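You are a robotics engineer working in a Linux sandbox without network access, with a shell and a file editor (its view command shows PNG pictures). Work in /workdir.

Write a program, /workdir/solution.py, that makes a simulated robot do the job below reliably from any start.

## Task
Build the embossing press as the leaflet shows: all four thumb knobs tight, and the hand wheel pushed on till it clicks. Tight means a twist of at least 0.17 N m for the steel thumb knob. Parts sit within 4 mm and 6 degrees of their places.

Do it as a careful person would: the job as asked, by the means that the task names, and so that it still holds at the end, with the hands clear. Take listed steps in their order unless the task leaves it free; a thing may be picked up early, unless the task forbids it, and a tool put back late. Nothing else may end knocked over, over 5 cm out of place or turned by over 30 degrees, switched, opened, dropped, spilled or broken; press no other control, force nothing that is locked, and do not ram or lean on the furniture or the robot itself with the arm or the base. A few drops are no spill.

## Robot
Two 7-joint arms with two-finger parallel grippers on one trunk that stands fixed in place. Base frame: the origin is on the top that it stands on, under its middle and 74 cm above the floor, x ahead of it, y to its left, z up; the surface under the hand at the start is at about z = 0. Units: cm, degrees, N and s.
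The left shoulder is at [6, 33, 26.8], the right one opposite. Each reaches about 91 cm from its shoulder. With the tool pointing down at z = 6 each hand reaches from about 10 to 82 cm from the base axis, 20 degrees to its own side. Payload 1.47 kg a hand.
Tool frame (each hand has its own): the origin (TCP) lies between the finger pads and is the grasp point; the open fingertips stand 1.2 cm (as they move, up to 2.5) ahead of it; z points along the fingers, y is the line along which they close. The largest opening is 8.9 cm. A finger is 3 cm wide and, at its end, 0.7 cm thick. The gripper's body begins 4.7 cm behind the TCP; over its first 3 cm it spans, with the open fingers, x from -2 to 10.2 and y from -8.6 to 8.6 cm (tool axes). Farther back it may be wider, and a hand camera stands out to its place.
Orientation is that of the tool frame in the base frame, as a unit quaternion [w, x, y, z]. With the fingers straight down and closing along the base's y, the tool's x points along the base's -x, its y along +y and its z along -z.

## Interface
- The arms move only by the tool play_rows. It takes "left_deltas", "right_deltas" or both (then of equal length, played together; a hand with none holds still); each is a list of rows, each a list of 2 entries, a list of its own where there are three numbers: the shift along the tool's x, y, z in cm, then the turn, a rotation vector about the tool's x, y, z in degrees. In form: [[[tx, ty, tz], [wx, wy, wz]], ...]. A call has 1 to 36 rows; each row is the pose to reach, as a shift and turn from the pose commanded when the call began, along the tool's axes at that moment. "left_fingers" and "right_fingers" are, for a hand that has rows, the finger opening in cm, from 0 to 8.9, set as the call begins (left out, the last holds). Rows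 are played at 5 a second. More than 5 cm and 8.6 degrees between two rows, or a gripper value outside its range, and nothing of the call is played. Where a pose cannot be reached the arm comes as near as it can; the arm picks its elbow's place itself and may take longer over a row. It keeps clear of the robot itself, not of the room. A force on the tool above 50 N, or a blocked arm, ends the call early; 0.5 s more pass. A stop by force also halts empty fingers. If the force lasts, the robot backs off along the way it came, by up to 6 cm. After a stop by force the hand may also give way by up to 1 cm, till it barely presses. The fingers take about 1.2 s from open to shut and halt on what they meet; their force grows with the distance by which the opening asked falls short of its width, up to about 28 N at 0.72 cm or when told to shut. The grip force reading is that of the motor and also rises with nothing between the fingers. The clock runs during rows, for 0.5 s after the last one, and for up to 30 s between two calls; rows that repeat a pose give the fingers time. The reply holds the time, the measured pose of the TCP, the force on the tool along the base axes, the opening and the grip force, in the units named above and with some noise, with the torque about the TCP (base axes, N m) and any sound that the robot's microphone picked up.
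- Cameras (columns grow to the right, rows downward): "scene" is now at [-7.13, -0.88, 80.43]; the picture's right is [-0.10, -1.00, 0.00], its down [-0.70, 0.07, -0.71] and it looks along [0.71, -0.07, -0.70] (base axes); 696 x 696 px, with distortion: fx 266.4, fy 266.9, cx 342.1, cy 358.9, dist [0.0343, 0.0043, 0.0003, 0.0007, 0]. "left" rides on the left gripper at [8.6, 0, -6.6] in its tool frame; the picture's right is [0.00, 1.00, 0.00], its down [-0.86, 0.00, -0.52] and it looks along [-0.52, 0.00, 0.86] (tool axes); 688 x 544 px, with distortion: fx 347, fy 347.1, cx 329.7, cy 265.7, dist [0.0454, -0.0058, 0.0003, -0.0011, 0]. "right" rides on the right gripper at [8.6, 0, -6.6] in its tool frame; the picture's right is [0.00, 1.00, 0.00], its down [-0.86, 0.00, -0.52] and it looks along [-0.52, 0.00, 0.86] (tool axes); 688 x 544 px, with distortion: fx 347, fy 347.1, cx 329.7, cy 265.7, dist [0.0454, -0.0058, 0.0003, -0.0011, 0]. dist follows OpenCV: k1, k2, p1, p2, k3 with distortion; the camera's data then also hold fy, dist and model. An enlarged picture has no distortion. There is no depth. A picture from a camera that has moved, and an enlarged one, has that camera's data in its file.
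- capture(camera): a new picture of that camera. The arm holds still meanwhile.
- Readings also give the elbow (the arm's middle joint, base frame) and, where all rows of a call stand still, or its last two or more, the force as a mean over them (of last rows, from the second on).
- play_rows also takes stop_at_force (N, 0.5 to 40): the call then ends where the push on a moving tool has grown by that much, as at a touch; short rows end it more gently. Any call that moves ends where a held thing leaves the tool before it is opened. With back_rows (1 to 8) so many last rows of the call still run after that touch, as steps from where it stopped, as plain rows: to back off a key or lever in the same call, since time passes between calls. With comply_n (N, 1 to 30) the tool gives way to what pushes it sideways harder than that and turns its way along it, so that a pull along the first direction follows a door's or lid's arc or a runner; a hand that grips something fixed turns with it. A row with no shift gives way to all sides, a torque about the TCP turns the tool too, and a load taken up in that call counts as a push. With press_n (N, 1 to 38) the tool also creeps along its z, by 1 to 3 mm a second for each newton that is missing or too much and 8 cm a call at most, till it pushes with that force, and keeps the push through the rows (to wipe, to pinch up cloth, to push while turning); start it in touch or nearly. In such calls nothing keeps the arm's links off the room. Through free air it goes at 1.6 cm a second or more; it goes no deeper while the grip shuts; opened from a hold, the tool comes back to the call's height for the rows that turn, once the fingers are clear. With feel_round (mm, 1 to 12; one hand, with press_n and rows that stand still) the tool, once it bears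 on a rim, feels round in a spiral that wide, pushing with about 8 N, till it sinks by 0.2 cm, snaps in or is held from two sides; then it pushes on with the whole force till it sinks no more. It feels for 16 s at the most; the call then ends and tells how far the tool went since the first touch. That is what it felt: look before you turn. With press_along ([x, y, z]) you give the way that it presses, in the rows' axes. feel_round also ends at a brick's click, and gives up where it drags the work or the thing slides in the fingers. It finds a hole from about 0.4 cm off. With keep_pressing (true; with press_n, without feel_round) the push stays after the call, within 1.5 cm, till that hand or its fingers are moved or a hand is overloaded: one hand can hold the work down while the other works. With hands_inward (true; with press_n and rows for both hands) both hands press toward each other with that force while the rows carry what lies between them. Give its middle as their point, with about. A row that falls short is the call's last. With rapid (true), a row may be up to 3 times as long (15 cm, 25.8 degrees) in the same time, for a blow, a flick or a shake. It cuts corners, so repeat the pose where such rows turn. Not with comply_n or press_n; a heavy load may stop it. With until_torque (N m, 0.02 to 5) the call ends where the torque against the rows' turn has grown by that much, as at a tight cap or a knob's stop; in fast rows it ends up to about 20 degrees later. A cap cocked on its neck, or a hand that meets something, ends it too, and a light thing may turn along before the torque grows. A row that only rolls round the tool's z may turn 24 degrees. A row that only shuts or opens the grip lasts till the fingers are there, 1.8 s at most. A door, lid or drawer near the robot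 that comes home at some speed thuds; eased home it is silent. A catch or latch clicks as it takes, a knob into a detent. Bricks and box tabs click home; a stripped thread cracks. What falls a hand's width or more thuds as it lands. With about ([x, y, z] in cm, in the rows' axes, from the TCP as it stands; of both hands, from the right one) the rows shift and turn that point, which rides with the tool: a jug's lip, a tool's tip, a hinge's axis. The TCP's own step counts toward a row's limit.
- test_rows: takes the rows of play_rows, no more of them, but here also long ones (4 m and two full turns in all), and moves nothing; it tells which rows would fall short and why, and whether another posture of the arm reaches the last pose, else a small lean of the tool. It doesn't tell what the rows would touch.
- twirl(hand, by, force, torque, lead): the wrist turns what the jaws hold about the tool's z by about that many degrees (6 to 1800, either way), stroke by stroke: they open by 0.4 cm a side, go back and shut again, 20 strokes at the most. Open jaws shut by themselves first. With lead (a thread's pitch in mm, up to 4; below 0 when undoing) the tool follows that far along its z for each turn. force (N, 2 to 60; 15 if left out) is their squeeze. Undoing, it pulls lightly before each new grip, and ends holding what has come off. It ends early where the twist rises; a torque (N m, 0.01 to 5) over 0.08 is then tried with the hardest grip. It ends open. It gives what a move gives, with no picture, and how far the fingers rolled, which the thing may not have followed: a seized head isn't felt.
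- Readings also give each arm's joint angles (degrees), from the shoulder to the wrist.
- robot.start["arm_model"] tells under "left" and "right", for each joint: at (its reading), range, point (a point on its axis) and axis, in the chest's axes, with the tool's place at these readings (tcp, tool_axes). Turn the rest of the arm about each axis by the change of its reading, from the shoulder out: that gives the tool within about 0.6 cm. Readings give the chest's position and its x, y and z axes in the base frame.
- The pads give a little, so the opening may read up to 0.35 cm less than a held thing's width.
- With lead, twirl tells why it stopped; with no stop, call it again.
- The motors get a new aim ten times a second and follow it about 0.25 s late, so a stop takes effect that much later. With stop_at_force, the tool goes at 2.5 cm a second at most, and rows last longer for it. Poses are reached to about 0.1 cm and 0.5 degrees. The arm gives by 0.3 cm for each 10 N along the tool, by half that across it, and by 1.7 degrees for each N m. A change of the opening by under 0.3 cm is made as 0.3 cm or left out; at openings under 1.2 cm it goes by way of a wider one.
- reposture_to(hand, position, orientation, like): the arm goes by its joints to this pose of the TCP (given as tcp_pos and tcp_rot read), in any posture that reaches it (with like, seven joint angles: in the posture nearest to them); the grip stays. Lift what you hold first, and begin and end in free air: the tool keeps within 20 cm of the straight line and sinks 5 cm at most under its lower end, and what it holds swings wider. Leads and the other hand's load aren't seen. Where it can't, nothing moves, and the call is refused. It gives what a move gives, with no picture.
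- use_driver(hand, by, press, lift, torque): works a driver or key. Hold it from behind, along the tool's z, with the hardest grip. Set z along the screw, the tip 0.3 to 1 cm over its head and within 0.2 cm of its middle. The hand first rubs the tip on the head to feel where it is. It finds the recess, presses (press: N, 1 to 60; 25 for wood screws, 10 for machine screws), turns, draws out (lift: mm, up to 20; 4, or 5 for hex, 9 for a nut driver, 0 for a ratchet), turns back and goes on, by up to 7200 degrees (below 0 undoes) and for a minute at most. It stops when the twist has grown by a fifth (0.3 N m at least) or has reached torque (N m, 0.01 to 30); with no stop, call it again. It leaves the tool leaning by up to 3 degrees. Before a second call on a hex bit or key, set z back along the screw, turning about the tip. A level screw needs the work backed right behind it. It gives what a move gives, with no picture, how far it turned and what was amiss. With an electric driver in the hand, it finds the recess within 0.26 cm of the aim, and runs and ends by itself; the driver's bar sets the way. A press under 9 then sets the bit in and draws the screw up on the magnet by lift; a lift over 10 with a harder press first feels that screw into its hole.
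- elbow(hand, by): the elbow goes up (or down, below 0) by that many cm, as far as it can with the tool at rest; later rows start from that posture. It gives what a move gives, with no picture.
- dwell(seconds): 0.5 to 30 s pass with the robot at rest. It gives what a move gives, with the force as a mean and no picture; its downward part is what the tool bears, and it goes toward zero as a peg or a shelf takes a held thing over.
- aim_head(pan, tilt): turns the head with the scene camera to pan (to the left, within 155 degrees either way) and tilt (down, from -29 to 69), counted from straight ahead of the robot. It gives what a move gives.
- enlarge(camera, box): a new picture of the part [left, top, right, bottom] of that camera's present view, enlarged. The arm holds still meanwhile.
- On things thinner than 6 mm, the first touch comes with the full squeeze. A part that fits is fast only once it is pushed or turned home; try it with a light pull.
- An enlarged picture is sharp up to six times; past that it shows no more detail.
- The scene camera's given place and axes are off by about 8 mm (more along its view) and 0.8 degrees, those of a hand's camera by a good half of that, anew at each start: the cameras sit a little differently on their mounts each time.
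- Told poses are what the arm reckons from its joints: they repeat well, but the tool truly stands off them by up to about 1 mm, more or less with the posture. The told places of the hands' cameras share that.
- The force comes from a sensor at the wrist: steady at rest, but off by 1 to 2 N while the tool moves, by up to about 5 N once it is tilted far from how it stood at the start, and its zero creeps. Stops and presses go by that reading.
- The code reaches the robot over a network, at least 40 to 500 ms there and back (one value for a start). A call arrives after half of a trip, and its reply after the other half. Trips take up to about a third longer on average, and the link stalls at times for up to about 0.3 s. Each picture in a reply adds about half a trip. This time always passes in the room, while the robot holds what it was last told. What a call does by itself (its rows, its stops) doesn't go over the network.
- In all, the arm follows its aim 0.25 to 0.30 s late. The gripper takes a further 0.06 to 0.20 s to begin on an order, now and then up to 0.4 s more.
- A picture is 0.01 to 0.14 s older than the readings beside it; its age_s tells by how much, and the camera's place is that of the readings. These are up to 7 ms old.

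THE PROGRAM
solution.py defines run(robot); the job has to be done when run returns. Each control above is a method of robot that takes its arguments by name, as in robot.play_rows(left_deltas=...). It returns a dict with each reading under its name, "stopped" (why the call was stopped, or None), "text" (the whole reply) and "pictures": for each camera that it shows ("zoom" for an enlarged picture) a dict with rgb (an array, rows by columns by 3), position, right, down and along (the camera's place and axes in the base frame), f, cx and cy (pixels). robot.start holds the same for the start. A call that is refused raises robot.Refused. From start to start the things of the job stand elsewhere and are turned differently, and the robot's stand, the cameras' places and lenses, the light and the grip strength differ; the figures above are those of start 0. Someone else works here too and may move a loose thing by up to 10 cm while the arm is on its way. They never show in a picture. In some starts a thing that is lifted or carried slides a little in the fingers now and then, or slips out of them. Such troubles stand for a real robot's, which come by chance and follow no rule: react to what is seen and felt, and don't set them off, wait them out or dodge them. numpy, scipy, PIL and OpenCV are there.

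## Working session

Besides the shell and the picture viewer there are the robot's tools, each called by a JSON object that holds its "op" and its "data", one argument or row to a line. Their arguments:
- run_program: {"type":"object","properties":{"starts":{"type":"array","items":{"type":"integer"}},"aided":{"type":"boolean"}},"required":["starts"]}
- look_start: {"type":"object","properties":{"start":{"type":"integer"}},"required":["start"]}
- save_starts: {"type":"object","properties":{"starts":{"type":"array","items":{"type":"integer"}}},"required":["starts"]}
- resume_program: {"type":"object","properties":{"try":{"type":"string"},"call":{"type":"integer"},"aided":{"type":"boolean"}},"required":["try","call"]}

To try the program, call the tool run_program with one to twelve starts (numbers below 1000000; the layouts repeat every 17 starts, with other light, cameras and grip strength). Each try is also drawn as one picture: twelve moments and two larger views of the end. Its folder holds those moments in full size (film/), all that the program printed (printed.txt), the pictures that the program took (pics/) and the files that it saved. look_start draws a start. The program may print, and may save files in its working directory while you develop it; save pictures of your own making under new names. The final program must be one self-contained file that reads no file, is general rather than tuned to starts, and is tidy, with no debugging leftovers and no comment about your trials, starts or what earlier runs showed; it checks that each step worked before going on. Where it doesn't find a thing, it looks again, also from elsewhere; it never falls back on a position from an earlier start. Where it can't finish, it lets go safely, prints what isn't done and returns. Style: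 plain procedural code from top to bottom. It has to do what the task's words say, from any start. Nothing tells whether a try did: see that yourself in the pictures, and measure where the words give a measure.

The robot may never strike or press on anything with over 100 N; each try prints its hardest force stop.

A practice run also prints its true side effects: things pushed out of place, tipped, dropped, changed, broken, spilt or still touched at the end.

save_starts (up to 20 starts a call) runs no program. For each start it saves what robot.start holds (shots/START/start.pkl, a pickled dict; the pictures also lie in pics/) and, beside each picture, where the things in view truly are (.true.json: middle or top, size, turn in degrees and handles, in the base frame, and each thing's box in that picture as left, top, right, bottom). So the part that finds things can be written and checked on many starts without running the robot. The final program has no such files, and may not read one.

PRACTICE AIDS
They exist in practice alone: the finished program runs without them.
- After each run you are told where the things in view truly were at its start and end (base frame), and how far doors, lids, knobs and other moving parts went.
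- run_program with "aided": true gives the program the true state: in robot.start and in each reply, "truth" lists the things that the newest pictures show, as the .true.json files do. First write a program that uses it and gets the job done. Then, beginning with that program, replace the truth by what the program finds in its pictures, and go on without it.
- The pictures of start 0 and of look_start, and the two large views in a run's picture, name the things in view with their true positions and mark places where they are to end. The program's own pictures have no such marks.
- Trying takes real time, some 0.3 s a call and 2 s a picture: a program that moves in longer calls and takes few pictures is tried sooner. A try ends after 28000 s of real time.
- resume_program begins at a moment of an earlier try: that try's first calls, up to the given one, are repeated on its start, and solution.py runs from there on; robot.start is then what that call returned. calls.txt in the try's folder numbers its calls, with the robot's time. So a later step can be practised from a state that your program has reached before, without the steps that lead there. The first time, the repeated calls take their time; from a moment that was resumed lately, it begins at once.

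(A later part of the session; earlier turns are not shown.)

```bash
cd /workdir/dev; cat p2_vision.py
```

```text
# ---------------------------------------------------------------- pictures

def make_view(picture, hand, tool, width):
    axes = np.stack([picture['right'], picture['down'], picture['along']], 1)
    image = cv2.GaussianBlur(np.sqrt(picture['rgb'].astype(np.float32)) * 16, (0, 0), .8)
    view = dict(hand=hand, tool=tool, image=image, dist=picture.get('dist', np.zeros(5)),
                told=frame(picture['position'], Rotation.from_matrix(axes).as_matrix()),
                told_focal=np.array([picture['f'], picture.get('fy', picture['f'])]),
                centre=np.array([picture['cx'], picture['cy']]), hand_solids=moved(tool, gripper(width)[3:]))
    return corrected(view, W['mount'][hand])


def corrected(view, mount):
    """The view with its camera put right by mount: shift, turn, and focal length in per cent."""
    return dict(view, camera=view['told'] @ nudge(mount[:6]), focal=view['told_focal'] * (1 + mount[6] / 100))


def project(view, points):
    """Pixels and depths of points."""
    q = (np.asarray(points, float) - view['camera'][:3, 3]) @ view['camera'][:3, :3]
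    x, y = q[:, :2].T / np.maximum(q[:, 2], .1)
    k1, k2, p1, p2, k3 = view['dist']
    r2 = np.minimum(x * x + y * y, 3.)
    g = 1 + r2 * (k1 + r2 * (k2 + r2 * k3))
    bent = np.stack([x * g + 2 * p1 * x * y + p2 * (r2 + 2 * x * x), y * g + p1 * (r2 + 2 * y * y) + 2 * p2 * x * y], 1)
    return bent * view['focal'] + view['centre'], q[:, 2]


def ground(view, pixel, height):
    """Where the pixel's ray meets the level plane at that height."""
    eye, q = view['camera'][:3, 3], np.append((pixel - view['centre']) / view['focal'], 1)
    for _ in range(4):
        q[:2] += (pixel - project(view, [apply(view['camera'], q)])[0][0]) / view['focal']
    ray = view['camera'][:3, :3] @ q
    return eye + ray * (height - eye[2]) / min(ray[2], -.05)


def in_sight(view, points, cover=()):
    uv, depth = project(view, points)
    ok = (depth > 1) & (uv > 4).all(1) & (uv < np.array(view['image'].shape[1::-1]) - 5).all(1)
    eye = view['camera'][:3, 3]
    return ok & ~hidden(eye, points, view['hand_solids'], .07) & ~hidden(eye, points, cover, -.03)


def sample(image, uv):
    flat = uv.astype(np.float32).reshape(len(uv), -1, 2)
    values = cv2.remap(image, flat[..., 0], flat[..., 1], cv2.INTER_LINEAR, borderMode=cv2.BORDER_REPLICATE)
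    return values.reshape(uv.shape[:-1] + image.shape[2:])


def ramp(value, zero, one):
    return np.clip((value - zero) / (one - zero), 0, 1)


def colours(view):
    """For each colour of the kit, how much each pixel shows it, judged against the green mat."""
    if 'colours' not in view:
        r, g, b = 2 * np.log(cv2.GaussianBlur(view['image'], (0, 0), .6).transpose(2, 0, 1) / 16 + .1)
        red, blue = r - g, b - g
        if view['hand'] not in W['mat']:
            mat = (g > 3.7) & (g < np.percentile(g, 90) - .35) & (red < -.03) & (red > -.33)
            W['mat'][view['hand']] = np.median(red[mat]), np.median(blue[mat]), np.median(g[mat])
        mat_red, mat_blue, level = W['mat'][view['hand']]
        red, blue = red - mat_red, blue - mat_blue
        mat = (abs(red) < .04) & (abs(blue) < .06) & (abs(g - level) < .7)
        light = g - (np.percentile(g[mat], 60) if mat.mean() > .03 else level)
        steel = ramp(red, .05, .11) * ramp(red, .36, .28) * ramp(blue, -.13, -.05)
        view['colours'] = dict(
            steel=steel, grey=steel * ramp(light, -.3, -.1), white=steel * ramp(light, 0, .3),
            black=steel * ramp(light, .1, -.15), teal=ramp(red, -.14, -.26), mat=mat,
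            pink=ramp(red, .32, .42) * ramp(blue, -.06, .02), wood=ramp(red, .12, .2) * ramp(blue, -.06, -.14))
    return view['colours']


def match_edges(view, model, T, reach, cover=()):
    """Pairs the model's visible edge points with edges of the picture within reach (cm) of them."""
    point, tangent = outline(model, apply(inv(T), view['camera'][:3, 3]))
    seen = in_sight(view, apply(T, point), cover)
    if seen.sum() < 3:
        return dict(point=np.zeros((0, 3)), at=np.zeros((0, 2)), normal=np.zeros((0, 2)), scale=np.ones(0), count=0)
    point, tangent = point[seen], tangent[seen]
    uv, depth = project(view, apply(T, point))
    along = project(view, apply(T, point + .01 * tangent))[0] - uv
    along /= norm(along, axis=1)[:, None] + 1e-12
    normal, scale = along[:, ::-1] * [1, -1], view['focal'][0] / depth
    span = max(1.5, reach * np.median(scale))
    s = np.arange(-np.ceil(span) - 2, np.ceil(span) + 2.1, .5)
    strip = sample(view['image'], uv[:, None, None] + s[:, None, None] * normal[:, None, None]
                   + np.array([[-1.5], [0], [1.5]]) * along[:, None, None])
    across = norm(strip[:, 2:].mean(2) - strip[:, :-2].mean(2), axis=2)
    lengthwise = norm(strip[:, 1:-1, 2] - strip[:, 1:-1, 0], axis=2) / 3
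    s = s[1:-1]
    peak = (across >= np.roll(across, 1, 1)) & (across > np.roll(across, -1, 1)) & (abs(s) <= span)
    merit = peak * (across > 2.5) * (across > 2 * lengthwise) * np.minimum(across, 30) ** .5 * np.exp(-(s / span) ** 2)
    i, k = np.arange(len(uv)), merit.argmax(1).clip(1, len(s) - 2)
    a, b, c = across[i, k - 1], across[i, k], across[i, k + 1]
    at = uv + (s[k] + .25 * (a - c) / np.minimum(a - 2 * b + c, -1e-6))[:, None] * normal
    found = merit[i, k] > 0
    return dict(point=point[found], at=at[found], normal=normal[found], scale=scale[found], count=len(point))


def misfit(view, T, match):
    return ((project(view, apply(T, match['point']))[0] - match['at']) * match['normal']).sum(1) / match['scale']


def adjust(x, leeway, misfits, reach):
    """Robust least squares for x, which is expected within leeway of zero."""
    r = misfits(x)
    J = np.stack([(misfits(x + e * 1e-3) - r) / 1e-3 for e in np.eye(len(x))], 1)
    prior, step = 1 / np.asarray(leeway, float) ** 2, np.zeros(len(x))
    for _ in range(6):
        weight = 1 / (1 + ((r + J @ step) / (reach / 3)) ** 2) / max(.07, reach / 2) ** 2
        step = np.linalg.solve(J.T @ (J * weight[:, None]) + np.diag(prior), -J.T @ (weight * r) - prior * x)
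    return x + step


def fit(views, kind, T, leeway, reach, cover=(), axes=None):
    """Fits a thing's pose to the views, and tells which share of its edges is then borne out.

    leeway holds three shifts and three turns about the thing's middle, along the given axes or the base's.
    """
    model = KIT[kind]
    pivot = frame(apply(T, model['middle']), np.eye(3) if axes is None else axes)
    inner, x = inv(pivot) @ T, np.zeros(6)
    for reach in [r for r in (1, .7, .5, .35, .25, .17, .12, .08, .07) if r <= reach]:
        matches = [match_edges(view, model, pivot @ nudge(x) @ inner, reach, cover) for view in views]

        def misfits(x):
            return np.concatenate([misfit(v, pivot @ nudge(x) @ inner, m) for v, m in zip(views, matches)])

        x = adjust(x, leeway, misfits, reach)
    close = np.maximum(.06, 1 / np.concatenate([m['scale'] for m in matches]))
    return pivot @ nudge(x) @ inner, (abs(misfits(x)) < close).sum() / max(25, sum(m['count'] for m in matches))


def silhouettes(view, model, T):
    """For each of the model's colours, the outlines in the picture of the solids that have it."""
    return {colour: [cv2.convexHull(project(view, apply(T, skin([solid], 99 if solid[0] == 'box' else .6)))[0]
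                                    .astype(np.float32))[:, 0] for solid in solids]
            for colour, solids in model['paint'].items()}


def colour_match(view, kind, T, slack, cover=()):
    """How well the thing's colours fill its outline and end there, at the best place within slack pixels of T."""
    hulls = silhouettes(view, KIT[kind], T)
    corners = np.vstack([hull for group in hulls.values() for hull in group])
    depth = project(view, [T[:3, 3]])[1][0]
    rim = int(np.clip(.45 * view['focal'][0] / max(depth, 1), 2, 30))
    low, high = np.floor(corners.min(0)).astype(int) - rim, np.ceil(corners.max(0)).astype(int) + rim
    size = tuple(high - low + 1)
    if max(size) > 900:
        return 0., T
    score, total, taken = 0., 1e-6, np.zeros(size[::-1], np.uint8)
    for colour in reversed(hulls):
        inside = np.zeros_like(taken)
        for hull in hulls[colour]:
            cv2.fillConvexPoly(inside, np.round((hull - low) * 8).astype(np.int32), 1, shift=3)
        around = cv2.dilate(inside, cv2.getStructuringElement(cv2.MORPH_ELLIPSE, (2 * rim + 1,) * 2)) - inside
        stencil = (inside - .5 * around * min(2., inside.sum() / max(1, around.sum()))) * (1 - taken)
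        taken |= inside
        shift = np.float32([[1, 0, slack - low[0]], [0, 1, slack - low[1]]])
        window = cv2.warpAffine(colours(view)[colour], shift, (size[0] + 2 * slack, size[1] + 2 * slack))
        score = score + cv2.matchTemplate(window, stencil.astype(np.float32), cv2.TM_CCORR)
        total += np.maximum(stencil, 0).sum()
    _, best, _, place = cv2.minMaxLoc(score / total)
    middle = apply(T, KIT[kind]['middle'])
    there = ground(view, project(view, [middle])[0][0] + np.array(place) - slack, middle[2])
    return best, frame(there - middle) @ T


def resting(kind, axes, place, floor=MAT_Z):
    """The pose of a thing that lies on the floor with these axes and its middle over the place."""
    points = KIT[kind]['skin'] @ axes.T
    return frame(np.append(place[:2] - points.mean(0)[:2], floor - points[:, 2].min()), axes)


def mat_outline(view):
    mask = cv2.morphologyEx(colours(view)['mat'].astype(np.uint8), cv2.MORPH_OPEN, np.ones((5, 5), np.uint8))
    _, labels, stats, _ = cv2.connectedComponentsWithStats(mask)
    areas = stats[:, 4] * (np.arange(len(stats)) > 0)
    return cv2.convexHull(np.argwhere((areas >= .1 * areas.max())[labels])[:, ::-1].astype(np.float32))


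ON_MAT = (3, 3, .05, .3, .3, 30)
WAYS = np.array([way / norm(way) for way in np.mgrid[-2:3, -2:3, :3].reshape(3, -1).T
                 if np.gcd.reduce(way) == 1 and tuple(way[::-1]) > (0, 0, 0) and way @ way < 6])


def search(view, kind, cover=()):
    """All the places where the view shows a thing of this kind lying, as (merit, pose), the best first."""
    model, found = KIT[kind], []
    mask = (colours(view)[next(iter(model['paint']))] > .5).astype(np.uint8)
    mask = cv2.morphologyEx(mask, cv2.MORPH_OPEN, np.ones((3, 3), np.uint8))
    _, _, stats, middles = cv2.connectedComponentsWithStats(mask)
    sides = np.sort(np.ptp(skin(next(iter(model['paint'].values())), 99), axis=0))
    floor, mat = MAT_Z + (.58 if 'roller' in kind else 0), mat_outline(view)
    for (_, _, width, height, area), middle in zip(stats[1:], middles[1:]):
        place = ground(view, middle, MAT_Z + 1.5)
        scale = view['focal'][0] / project(view, [place])[1][0]
        share = area / scale ** 2 / (sides[1] * sides[2])
        if not .25 < share < 6 or cv2.pointPolygonTest(mat, tuple(middle), True) < -2 * scale:
            continue
        slack = int(max(1.5 * scale, (max(width, height) - sides[1] * scale) / 2))
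        tries = [colour_match(view, kind, resting(kind, turn(Z, yaw) @ model['stand'], place, floor), slack)
                 for yaw in range(0, 360 if 'roller' in kind else model['repeat'], 10)]
        for score, T in sorted(tries, key=lambda t: -t[0])[:4]:
            if score > .35:
                T, share = fit([view], kind, T, ON_MAT, .7, cover)
                share *= ramp(in_sight(view, apply(T, model['skin'])).mean(), .5, .95)
                found.append((share * colour_match(view, kind, T, 2)[0], T))
    return sorted(found, key=lambda t: -t[0])


def shade(colour):
    """The colour that covers this one both in the light and in the shade."""
    return 'steel' if colour in ('white', 'grey') else colour


def colour_gate(view, kind):
    return np.max([colours(view)[shade(colour)] for colour in KIT[kind]['paint']], 0)


def fill(view, points):
    """The pixels within the outline of those of the points that lie before the camera."""
    uv, depth = project(view, points)
    mask = np.zeros(view['image'].shape[:2], np.uint8)
    return cv2.fillConvexPoly(mask, cv2.convexHull(uv[depth > 1.5].astype(np.int32)), 1) if (depth > 1.5).any() else mask


def strange_edges(view, kind, things):
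    """Per pixel, the doubled direction of an edge in the kind's colours that none of the known things explains."""
    image, cover = view['image'], solids_of(things)
    edge = cv2.Canny(image.clip(0, 255).astype(np.uint8), 14, 28, L2gradient=True) // 255
    for other, T in things:
        points = apply(T, outline(KIT[other], apply(inv(T), view['camera'][:3, 3]))[0])
        for pixel in project(view, points[in_sight(view, points, cover)])[0]:
            cv2.circle(edge, pixel.round().astype(int).tolist(), 3, 0, -1)
    slope = ((cv2.Sobel(image, -1, 1, 0) + 1j * cv2.Sobel(image, -1, 0, 1)) ** 2).sum(2)
    return -slope / (abs(slope) + 1e-6) * edge * cv2.dilate(colour_gate(view, kind), np.ones((5, 5), np.uint8))


def edge_cloud(views, kind, points, blur, things, on_mat):
    """For each point in space: how well the views show an edge there along each of WAYS, and the thing's middle."""
    _, board, half = W['board']
    mat = apply(board, skin([box(*np.outer(half - (.8, .8, 0), (-1, 1)).ravel()[:4], half[2], half[2])], 2))
    doubled, weights, likely, seen = [], [], 0., 0.
    for view in views:
        fingers = np.max([fill(view, skin([solid], .7)) for solid in view['hand_solids']], 0)
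        clear = 1 - cv2.dilate(fingers, np.ones((7, 7), np.uint8))
        edge = strange_edges(view, kind, things) * clear * np.maximum(fill(view, mat), .4 if on_mat else 1.)
        scale = view['focal'][0] / norm(view['camera'][:3, 3] - points.mean((0, 1, 2)))
        fine, wide = blur * scale, (.3 * KIT[kind]['radius'] + .4) * scale
        maps = [cv2.GaussianBlur(part.astype(np.float32), (0, 0), fine) * fine * 2.5 for part in (edge.real, edge.imag)]
        busy = np.minimum(cv2.GaussianBlur(abs(edge).astype(np.float32), (0, 0), wide) * wide * 2, 1)
        maps += [np.log(.1 + busy * cv2.GaussianBlur(colour_gate(view, kind), (0, 0), .5 * scale)), np.ones_like(busy)]
        uv = project(view, points.reshape(-1, 3))[0].astype(np.float32).reshape(len(points), -1, 2)
        values = cv2.remap(np.dstack(maps) * clear[..., None], uv, None, cv2.INTER_LINEAR).reshape(*points.shape[:3], 4)
        likely, seen = likely + values[..., 2] + values[..., 3], seen + values[..., 3:]
        flat = (WAYS @ view['camera'][:3, 0] + 1j * WAYS @ view['camera'][:3, 1]) ** 2
        doubled.append(values[..., :2].clip(-1, 1))
        weights += [flat.real, flat.imag]
    doubled = np.concatenate(doubled, 3) * 80 / np.maximum(seen, 3)
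    return np.array([(doubled @ weight).astype(np.int8) for weight in np.float32(weights).T]), likely


def postures(kind):
    """Every way that a thing may lie: its axes, and the edges then seen from above, counted from its middle."""
    model, found = KIT[kind], []
    for tilt in range(0, 181, 15):
        spins = max(1, round(model['repeat'] * np.sin(np.radians(tilt)) / 15)) if model['repeat'] > 30 else 1
        for spin in np.arange(spins) * model['repeat'] / spins:
            axes = turn(X, tilt) @ turn(Z, spin)
            eyes = [model['middle'] + (25 * Z + side) @ axes for side in (10 * X, -10 * X, 10 * Y, -10 * Y)]
            edges = np.concatenate([outline(model, eye) for eye in eyes], 1)
            point, tangent = edges[:, np.linspace(0, edges.shape[1] - 1, 70).astype(int)]
            for yaw in range(0, 360 if tilt % 180 else model['repeat'], 10):
                R = turn(Z, yaw) @ axes
                found.append((R, (point - model['middle']) @ R.T, tangent @ R.T))
    return found


def guess_poses(views, kind, place, things, on_mat):
    """Tries a thing in every posture round the place against the strange edges, and gives the likeliest poses."""
    model, lies = KIT[kind], postures(kind)
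    blur = np.clip(.075 * model['radius'], .2, .55)
    cells = np.indices([int(span / blur) for span in (34, 34, 14)]).transpose(1, 2, 3, 0)
    points = cells * blur + (place[0] - 17, place[1] - 17, .4)
    cloud, likely = edge_cloud(views, kind, points, blur, things, on_mat)
    margin, room = int(model['radius'] / blur) + 2, 16000000 // len(lies)
    cloud = np.pad(cloud, [(0, 0)] + [(margin, margin)] * 3)
    even = (cells.sum(3) % 2 == 0) & ((cells[..., 2] % 2 == 0) | (model['repeat'] <= 30))
    cells, points, likely = cells[even], points[even], likely[even]
    tried = np.flatnonzero((distance(points * (1, 1, 0), [W['board']]) < .5) == on_mat)
    tried = tried[np.argsort(-likely[tried])[:3 * room]]
    tried = tried[distance(points[tried], solids_of(things) + [W['board']]) > .3][:room]
    starts, best = (cells[tried] + margin) @ cloud.strides[1:], np.zeros(len(tried), int)
    for k, (_, point, tangent) in enumerate(lies):
        steps = np.c_[abs(tangent @ WAYS.T).argmax(1), np.round(point / blur)].astype(int) @ cloud.strides
        scores = cloud.ravel().take(steps[:, None] + starts).sum(0, dtype=np.int16)
        best = np.maximum(best, scores.astype(int) * len(lies) + k)
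    guesses = []
    for k in np.argsort(-best)[:2500]:
        middle, R = points[tried[k]], lies[best[k] % len(lies)][0]
        T = frame(middle - R @ model['middle'], R)
        rivals = [G for G in guesses if norm(apply(G, model['middle']) - middle) < .5 * model['radius'] + .7]
        if len(guesses) < 16 and len(rivals) < 4 and not any(alike(kind, G, T, 1.5, 19) for G in rivals):
            guesses.append(T)
    return guesses


def alike(kind, a, b, cm, degrees):
    """Whether two poses are nearly the same, a turn of the thing into itself aside."""
    spins = range(0, 360, KIT[kind]['repeat'] if KIT[kind]['repeat'] > 30 else 4)
    return norm((a - b)[:3, 3]) < cm and any(near(a, b @ frame(axes=turn(Z, spin)), cm, degrees) for spin in spins)


def evidence(views, kind, T, cover):
    """How strongly edges and colours speak for a thing in this pose."""
    model, count = KIT[kind], 0.
    for view in views:
        match = match_edges(view, model, T, .08, cover)
        count += ((abs(misfit(view, T, match)) < np.maximum(.06, 1 / match['scale'])).sum() - .35 * match['count'])
    for colour, solids in model['paint'].items():
        points, shown = apply(T, skin(solids, .5)), [[.5] * 5]
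        for view in views:
            seen = points[in_sight(view, points, cover + moved(T, model['solids']))]
            if len(seen):
                shown.append(sample(colours(view)[shade(colour)], project(view, seen)[0]))
        count *= ramp(np.concatenate(shown).mean(), 0, .5)
    return count * max(.4, ramp((distance(apply(T, model['skin']), cover) < -.3).mean(), .1, 0))


def locate(views, kind, guesses, cover):
    """Fits the guesses, and the best of them turned over; gives the winner with the share of its edges borne out."""
    def refined(T):
        T, share = fit(views, kind, T, (1, 1, 1, 15, 15, 15), min(.7, .2 * KIT[kind]['radius']), cover)
        return evidence(views, kind, T, cover), share, T

    found = sorted((refined(T) for T in guesses), key=lambda t: -t[0])
    body = KIT[kind]['body']
    for axis, degrees in ((X, 90), (X, 180), (X, 270), (Y, 180), (Z, 180), (Z, 15)):
        found.append(refined(found[0][2] @ frame(body, turn(axis, degrees)) @ frame(-body)))
    merit, share, T = max(found, key=lambda t: t[0] * (1 + .03 * t[2][2, 2]))
    return T, share * (merit > 20)


def solids_of(things):
    return [solid for kind, T in things for solid in moved(T, KIT[kind]['solids'])]
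```

```bash
cd /workdir/dev; cat p3_motion.py; cat p4_scene.py
```

```text
# ---------------------------------------------------------------- moving

HOME = upright(180)
SCAN = turn(Y, -10) @ HOME
HIGH = 22


def act(name, **arguments):
    reply = getattr(W['robot'], name)(**arguments)
    if 'left_tcp_pos' in reply:
        W['reading'] = reply
    return reply


def reading(hand, name):
    return np.array(W['reading'][f'{hand}_{name}'], float)


def tool(hand):
    return frame(reading(hand, 'tcp_pos'), Rotation.from_quat(np.roll(reading(hand, 'tcp_rot'), -1)).as_matrix())


def opening(hand):
    return float(reading(hand, 'gripper_width'))


def gap(a, b):
    """How far apart two poses are, in cm and in degrees."""
    return norm(a[:3, 3] - b[:3, 3]), norm(turn_of(inv(a) @ b))


def near(a, b, cm, degrees):
    return bool((np.array(gap(a, b)) < (cm, degrees)).all())


def line(a, b, step=3.5, twist=6.):
    """Poses on the straight way from a to b; the wrist turns by way of its middle position."""
    start, end = (turn_of(T[:3, :3] @ HOME.T) for T in (a, b))
    n = int(max(gap(a, b)[0] / step, norm(end - start) / twist)) + 1
    return [frame(a[:3, 3] + t * (b[:3, 3] - a[:3, 3]), turn(start + t * (end - start), 1) @ HOME)
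            for t in np.arange(1, n + 1) / n]


def settle(hand, aim):
    """Keeps track of the pose that the arm was last told: the measured one wanders about it."""
    error = inv(aim) @ tool(hand)
    error = np.append(error[:3, 3], turn_of(error))
    W['aim'][hand] = aim @ nudge(error * np.where(abs(error) > [.25] * 3 + [1] * 3, 1, .2))


def play(hand, poses, fingers=None, **options):
    """Plays the poses, and tells why they were stopped, if they were."""
    if fingers is not None:
        options[hand + '_fingers'] = float(np.clip(fingers, 0, 8.9))
    while poses:
        rows = [inv(W['aim'][hand]) @ T for T in poses[:36]]
        rows = rows[:next((i for i, T in enumerate(rows) if i and norm(turn_of(T)) > 170), 36)]
        options[hand + '_deltas'] = [[T[:3, 3].tolist(), turn_of(T).tolist()] for T in rows]
        stopped = act('play_rows', **options)['stopped']
        last, poses = poses[len(rows) - 1], poses[len(rows):]
        settle(hand, last)
        if stopped or (poses and not near(tool(hand), last, 1, 2)):
            return stopped or 'fell short'
    return None


def move(hand, *goals, fingers=None, step=3.5, **options):
    """Goes through the goals in straight lines; tells whether the last was reached."""
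    poses = [W['aim'][hand]]
    for goal in goals:
        poses += line(poses[-1], goal, step)
    stopped = play(hand, poses[1:] + poses[-1:], fingers, **options)
    return not stopped and near(tool(hand), goals[-1], .6, 2)


def yaw_of(T):
    return np.degrees(np.arctan2(-T[1, 0], -T[0, 0])) % 360


def bearing(hand, T):
    """By how much the arm points inward to reach the pose."""
    x, y, _ = T[:3, 3] - 24 * T[:3, 2] - W['shoulder'][hand]
    return np.degrees(np.arctan2(-y * HANDS[hand], x))


def arm_pose(hand, joints):
    """The tool's pose at these joint angles."""
    model, T = W['arms'][hand], W['chest']
    for point, axis, change in zip(np.array(model['point']), np.array(model['axis']), joints - model['at']):
        T = T @ frame(point, turn(axis / norm(axis), change)) @ frame(-point)
    return T @ frame(model['tcp'], np.transpose(model['tool_axes']))


def posture(hand, goal):
    """The joint angles that reach the goal with the elbow over the arm, and the upper arm never turned outward."""
    def miss(joints, T):
        error = inv(T) @ arm_pose(hand, joints)
        return np.r_[error[:3, 3], turn_of(error) / 2, min(joints[0] - 8, -joints[2])]

    joints = np.array([0, 0, 0, 120, 0, 60, 0.])
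    for T in line(arm_pose(hand, joints), goal, 25, 35):
        joints = least_squares(miss, joints, args=(T,), method='lm', max_nfev=40).x
    return joints


def swing(hand, goal):
    """Takes the hand to a high pose by its joints, so that the elbow is over the arm and off the wall."""
    if tool(hand)[2, 3] < HIGH - 2:
        rise(hand, HIGH - tool(hand)[2, 3])
    try:
        act('reposture_to', hand=hand, position=goal[:3, 3].tolist(), like=posture(hand, goal).clip(-174, 174).tolist(),
            orientation=np.roll(Rotation.from_matrix(goal[:3, :3]).as_quat(), 1).tolist())
    except W['robot'].Refused:
        return False
    settle(hand, goal)
    return near(tool(hand), goal, 1, 3)


def mind_elbow(hand):
    """Lifts the elbow back over the arm where it has drifted outward."""
    outward = turn(Z, -HANDS[hand] * bearing(hand, tool(hand))) @ Y * HANDS[hand]
    if (reading(hand, 'elbow') - W['shoulder'][hand]) @ outward > 5:
        act('elbow', hand=hand, by=8)


def travel(hand, goal, height):
    """Goes up, across with the TCP at least at that height, and down to the goal."""
    here = W['aim'][hand]
    if norm((goal - here)[:2, 3]) > 1.5 or gap(here, goal)[1] > 15:
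        start, end = (raised(T, max(0, height - T[2, 3])) for T in (here, goal))
        ways = line(start, end, 14, 90)
        for way in [[start] + ways[:1]] + [[T] for T in ways[1:]]:
            arrived = move(hand, *way)
            mind_elbow(hand)
            if not arrived:
                return False
    return move(hand, goal)


def reach(hand, goal, fingers):
    """Brings the empty hand to the goal from above."""
    if not near(tool(hand), goal, 4, 20):
        take_turn(hand)
        if not swing(hand, raised(goal, max(0, HIGH - goal[2, 3]))):
            return False
    return move(hand, goal, fingers=fingers)


def set_fingers(hand, width):
    rows = 3 + int(abs(width - opening(hand)) * .8)
    act('play_rows', **{hand + '_deltas': [[[0, 0, 0], [0, 0, 0]]] * rows, hand + '_fingers': float(np.clip(width, 0, 8.9))})
    return opening(hand)


def feel(hand, goal, force, slow=()):
    """Goes straight to the goal or till a touch, slowly within the given spans of distance from the goal."""
    poses = []
    for T in line(W['aim'][hand], goal, .04, .2)[::-1]:
        fine = any(least <= gap(T, goal)[0] <= most for least, most in slow)
        if not poses or not near(T, poses[0], .13 if fine else .44, 2):
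            poses.insert(0, T)
    return play(hand, poses + [goal], stop_at_force=force)


def press(hand, force, rows=3, **options):
    """Pushes along the tool's axis from where it stands."""
    reply = act('play_rows', press_n=force, **{hand + '_deltas': [[[0, 0, 0], [0, 0, 0]]] * rows}, **options)
    settle(hand, W['aim'][hand])
    return reply


def rise(hand, height, **options):
    return move(hand, raised(W['aim'][hand], height), **options)


def park(hand):
    """Takes the hand out of the other one's way."""
    goal = frame((51, W['middle'] + 33 * HANDS[hand], 32), SCAN)
    if gap(tool(hand), goal)[0] > 2:
        swing(hand, goal)


def take_turn(hand):
    park('left' if hand == 'right' else 'right')


def look(hand):
    return make_view(act('capture', camera=hand)['pictures'][hand], hand, tool(hand), opening(hand))


# ---------------------------------------------------------------- the scene

def seat_pose(hand, kind, seat):
    return W['base'][hand] @ frame(seat, turn(X, -90 * (kind == 'hand wheel')))


def pose_of(hand, part):
    return part['pose'] if part['seat'] is None else W['base'][hand] @ part['pose']


def solids_of_old(hand, parts):
    return [solid for part in parts for solid in moved(pose_of(hand, part), KIT[part['kind']]['solids'])]


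def obstacles(hand, but=None):
    """The solids of the base and of all the parts but one."""
    return moved(W['base'][hand], KIT['base']['solids']) + solids_of(hand, [p for p in W['parts'] if p is not but])


def find_base():
    """Unfolds both arms and looks for the press's base."""
    for y in (26, 14, 36):
        found = []
        for hand, side in HANDS.items():
            swing(hand, frame((51, y * side, 34), SCAN))
            set_fingers(hand, 8.9)
            found += search(look(hand), 'base')[:1]
        merit, T = max(found, key=lambda t: t[0], default=(0, None))
        if merit > .3:
            T = frame((*T[:2, 3], MAT_Z + PLATE), turn(Z, turn_of(T)[2]))
            W.update(base={hand: T for hand in HANDS}, middle=T[1, 3])
            return
    raise Trouble('the base of the press was not found')


def calibrate(hand):
    """Measures the base from all round, and with it how the camera truly sits on the hand."""
    take_turn(hand)
    base, views = W['base'][hand], []
    for yaw, lean, height in ((180, -20 * HANDS[hand] * X, 20), (90, 0 * X, 18), (180, 16 * Y, 18), (270, 0 * X, 18),
                              (180, -18 * Y, 20), (180, 10 * HANDS[hand] * X, 26)):
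        if swing(hand, frame(base[:3, 3] + height * turn(lean, 1)[:, 2], turn(lean, 1) @ upright(yaw))):
            views.append(look(hand))
    leeway = [.5, .5, .5, .6, .6, .6, .3] + [2, 2, .01, .001, .001, 5] + [.04] * 3 * len(views)
    x = np.zeros(len(leeway))

    def guess(x):
        return [corrected(dict(view, told=frame(slip) @ view['told']), x[:7])
                for view, slip in zip(views, x[13:].reshape(-1, 3))], base @ nudge(x[7:13])

    def misfits(x):
        cameras, T = guess(x)
        return np.concatenate([misfit(camera, T, match) for camera, match in zip(cameras, matches)])

    matches = []
    for view in views:
        start = colour_match(view, 'base', base, 45)[1]
        T, _ = max((fit([view], 'base', frame((dx, dy, 0)) @ start, (1, 1, 1, .5, .5, 2), .7)
                    for dx in (-.8, 0, .8) for dy in (-.8, 0, .8)), key=lambda t: t[1])
        matches.append(match_edges(view, KIT['base'], T, .12))
    for reach in (2, 1, .5):
        x = adjust(x, leeway, misfits, reach)
    for reach in (.35, .25, .17, .12, .1, .08):
        cameras, T = guess(x)
        matches = [match_edges(camera, KIT['base'], T, reach) for camera in cameras]
        x = adjust(x, leeway, misfits, reach)
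    if (abs(misfits(x)) < .06).sum() < .4 * sum(match['count'] for match in matches):
        raise Trouble('the base of the press could not be measured')
    W['mount'][hand], W['base'][hand] = x[:7], guess(x)[1]


def overlap(kind, T, solids):
    return (distance(apply(T, KIT[kind]['skin']), solids) < .15).mean() > .3


def take_stock(views):
    """Notes the loose parts that the views show."""
    mounted = [part for part in W['parts'] if part['seat'] is not None]
    missing = {kind: len(seats) - sum(part['kind'] == kind for part in mounted) for kind, seats in SEATS.items()}
    W['parts'] = mounted
    press = obstacles('left')
    found = [(merit, kind, T) for view in views for kind in SEATS if missing[kind]
             for merit, T in search(view, kind, press)]
    for merit, kind, T in sorted(found, key=lambda t: -t[0]):
        if merit > .2 and missing[kind] and not overlap(kind, T, obstacles('left')):
            W['parts'].append(dict(kind=kind, pose=T, seat=None))
            missing[kind] -= 1
    return not any(missing.values())


def survey():
    """Looks over the mat, from more and more places till every part is found."""
    views = []
    for places in ([('left', 51, 22), ('right', 51, 22)], [('left', 46, 4)], [('left', 45, 31), ('right', 45, 31)],
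                   [('right', 55, 10), ('left', 55, 14)]):
        for hand, x, y in places:
            reach(hand, frame((x, W['middle'] + y * HANDS[hand], 32), SCAN), 8.9)
            views.append(look(hand))
        if take_stock(views):
            return


def look_round(place):
    """Close views of a place from above and from all sides."""
    hand = 'left' if place[1] > W['middle'] else 'right'
    take_turn(hand)
    x, y, views = np.clip(place[0], 35, 60), W['middle'] + np.clip(place[1] - W['middle'], -42, 40), []
    for shift, lean, yaw in ((-6, -18, 0), (0, 0, 100), (0, 0, 20), (0, 0, -60), (0, 0, -140)):
        if swing(hand, frame((x + shift, y, 21), turn(Y, lean) @ upright(180 + yaw * HANDS[hand]))):
            if opening(hand) < 8.5:
                set_fingers(hand, 8.9)
            views.append(look(hand))
    return views
```

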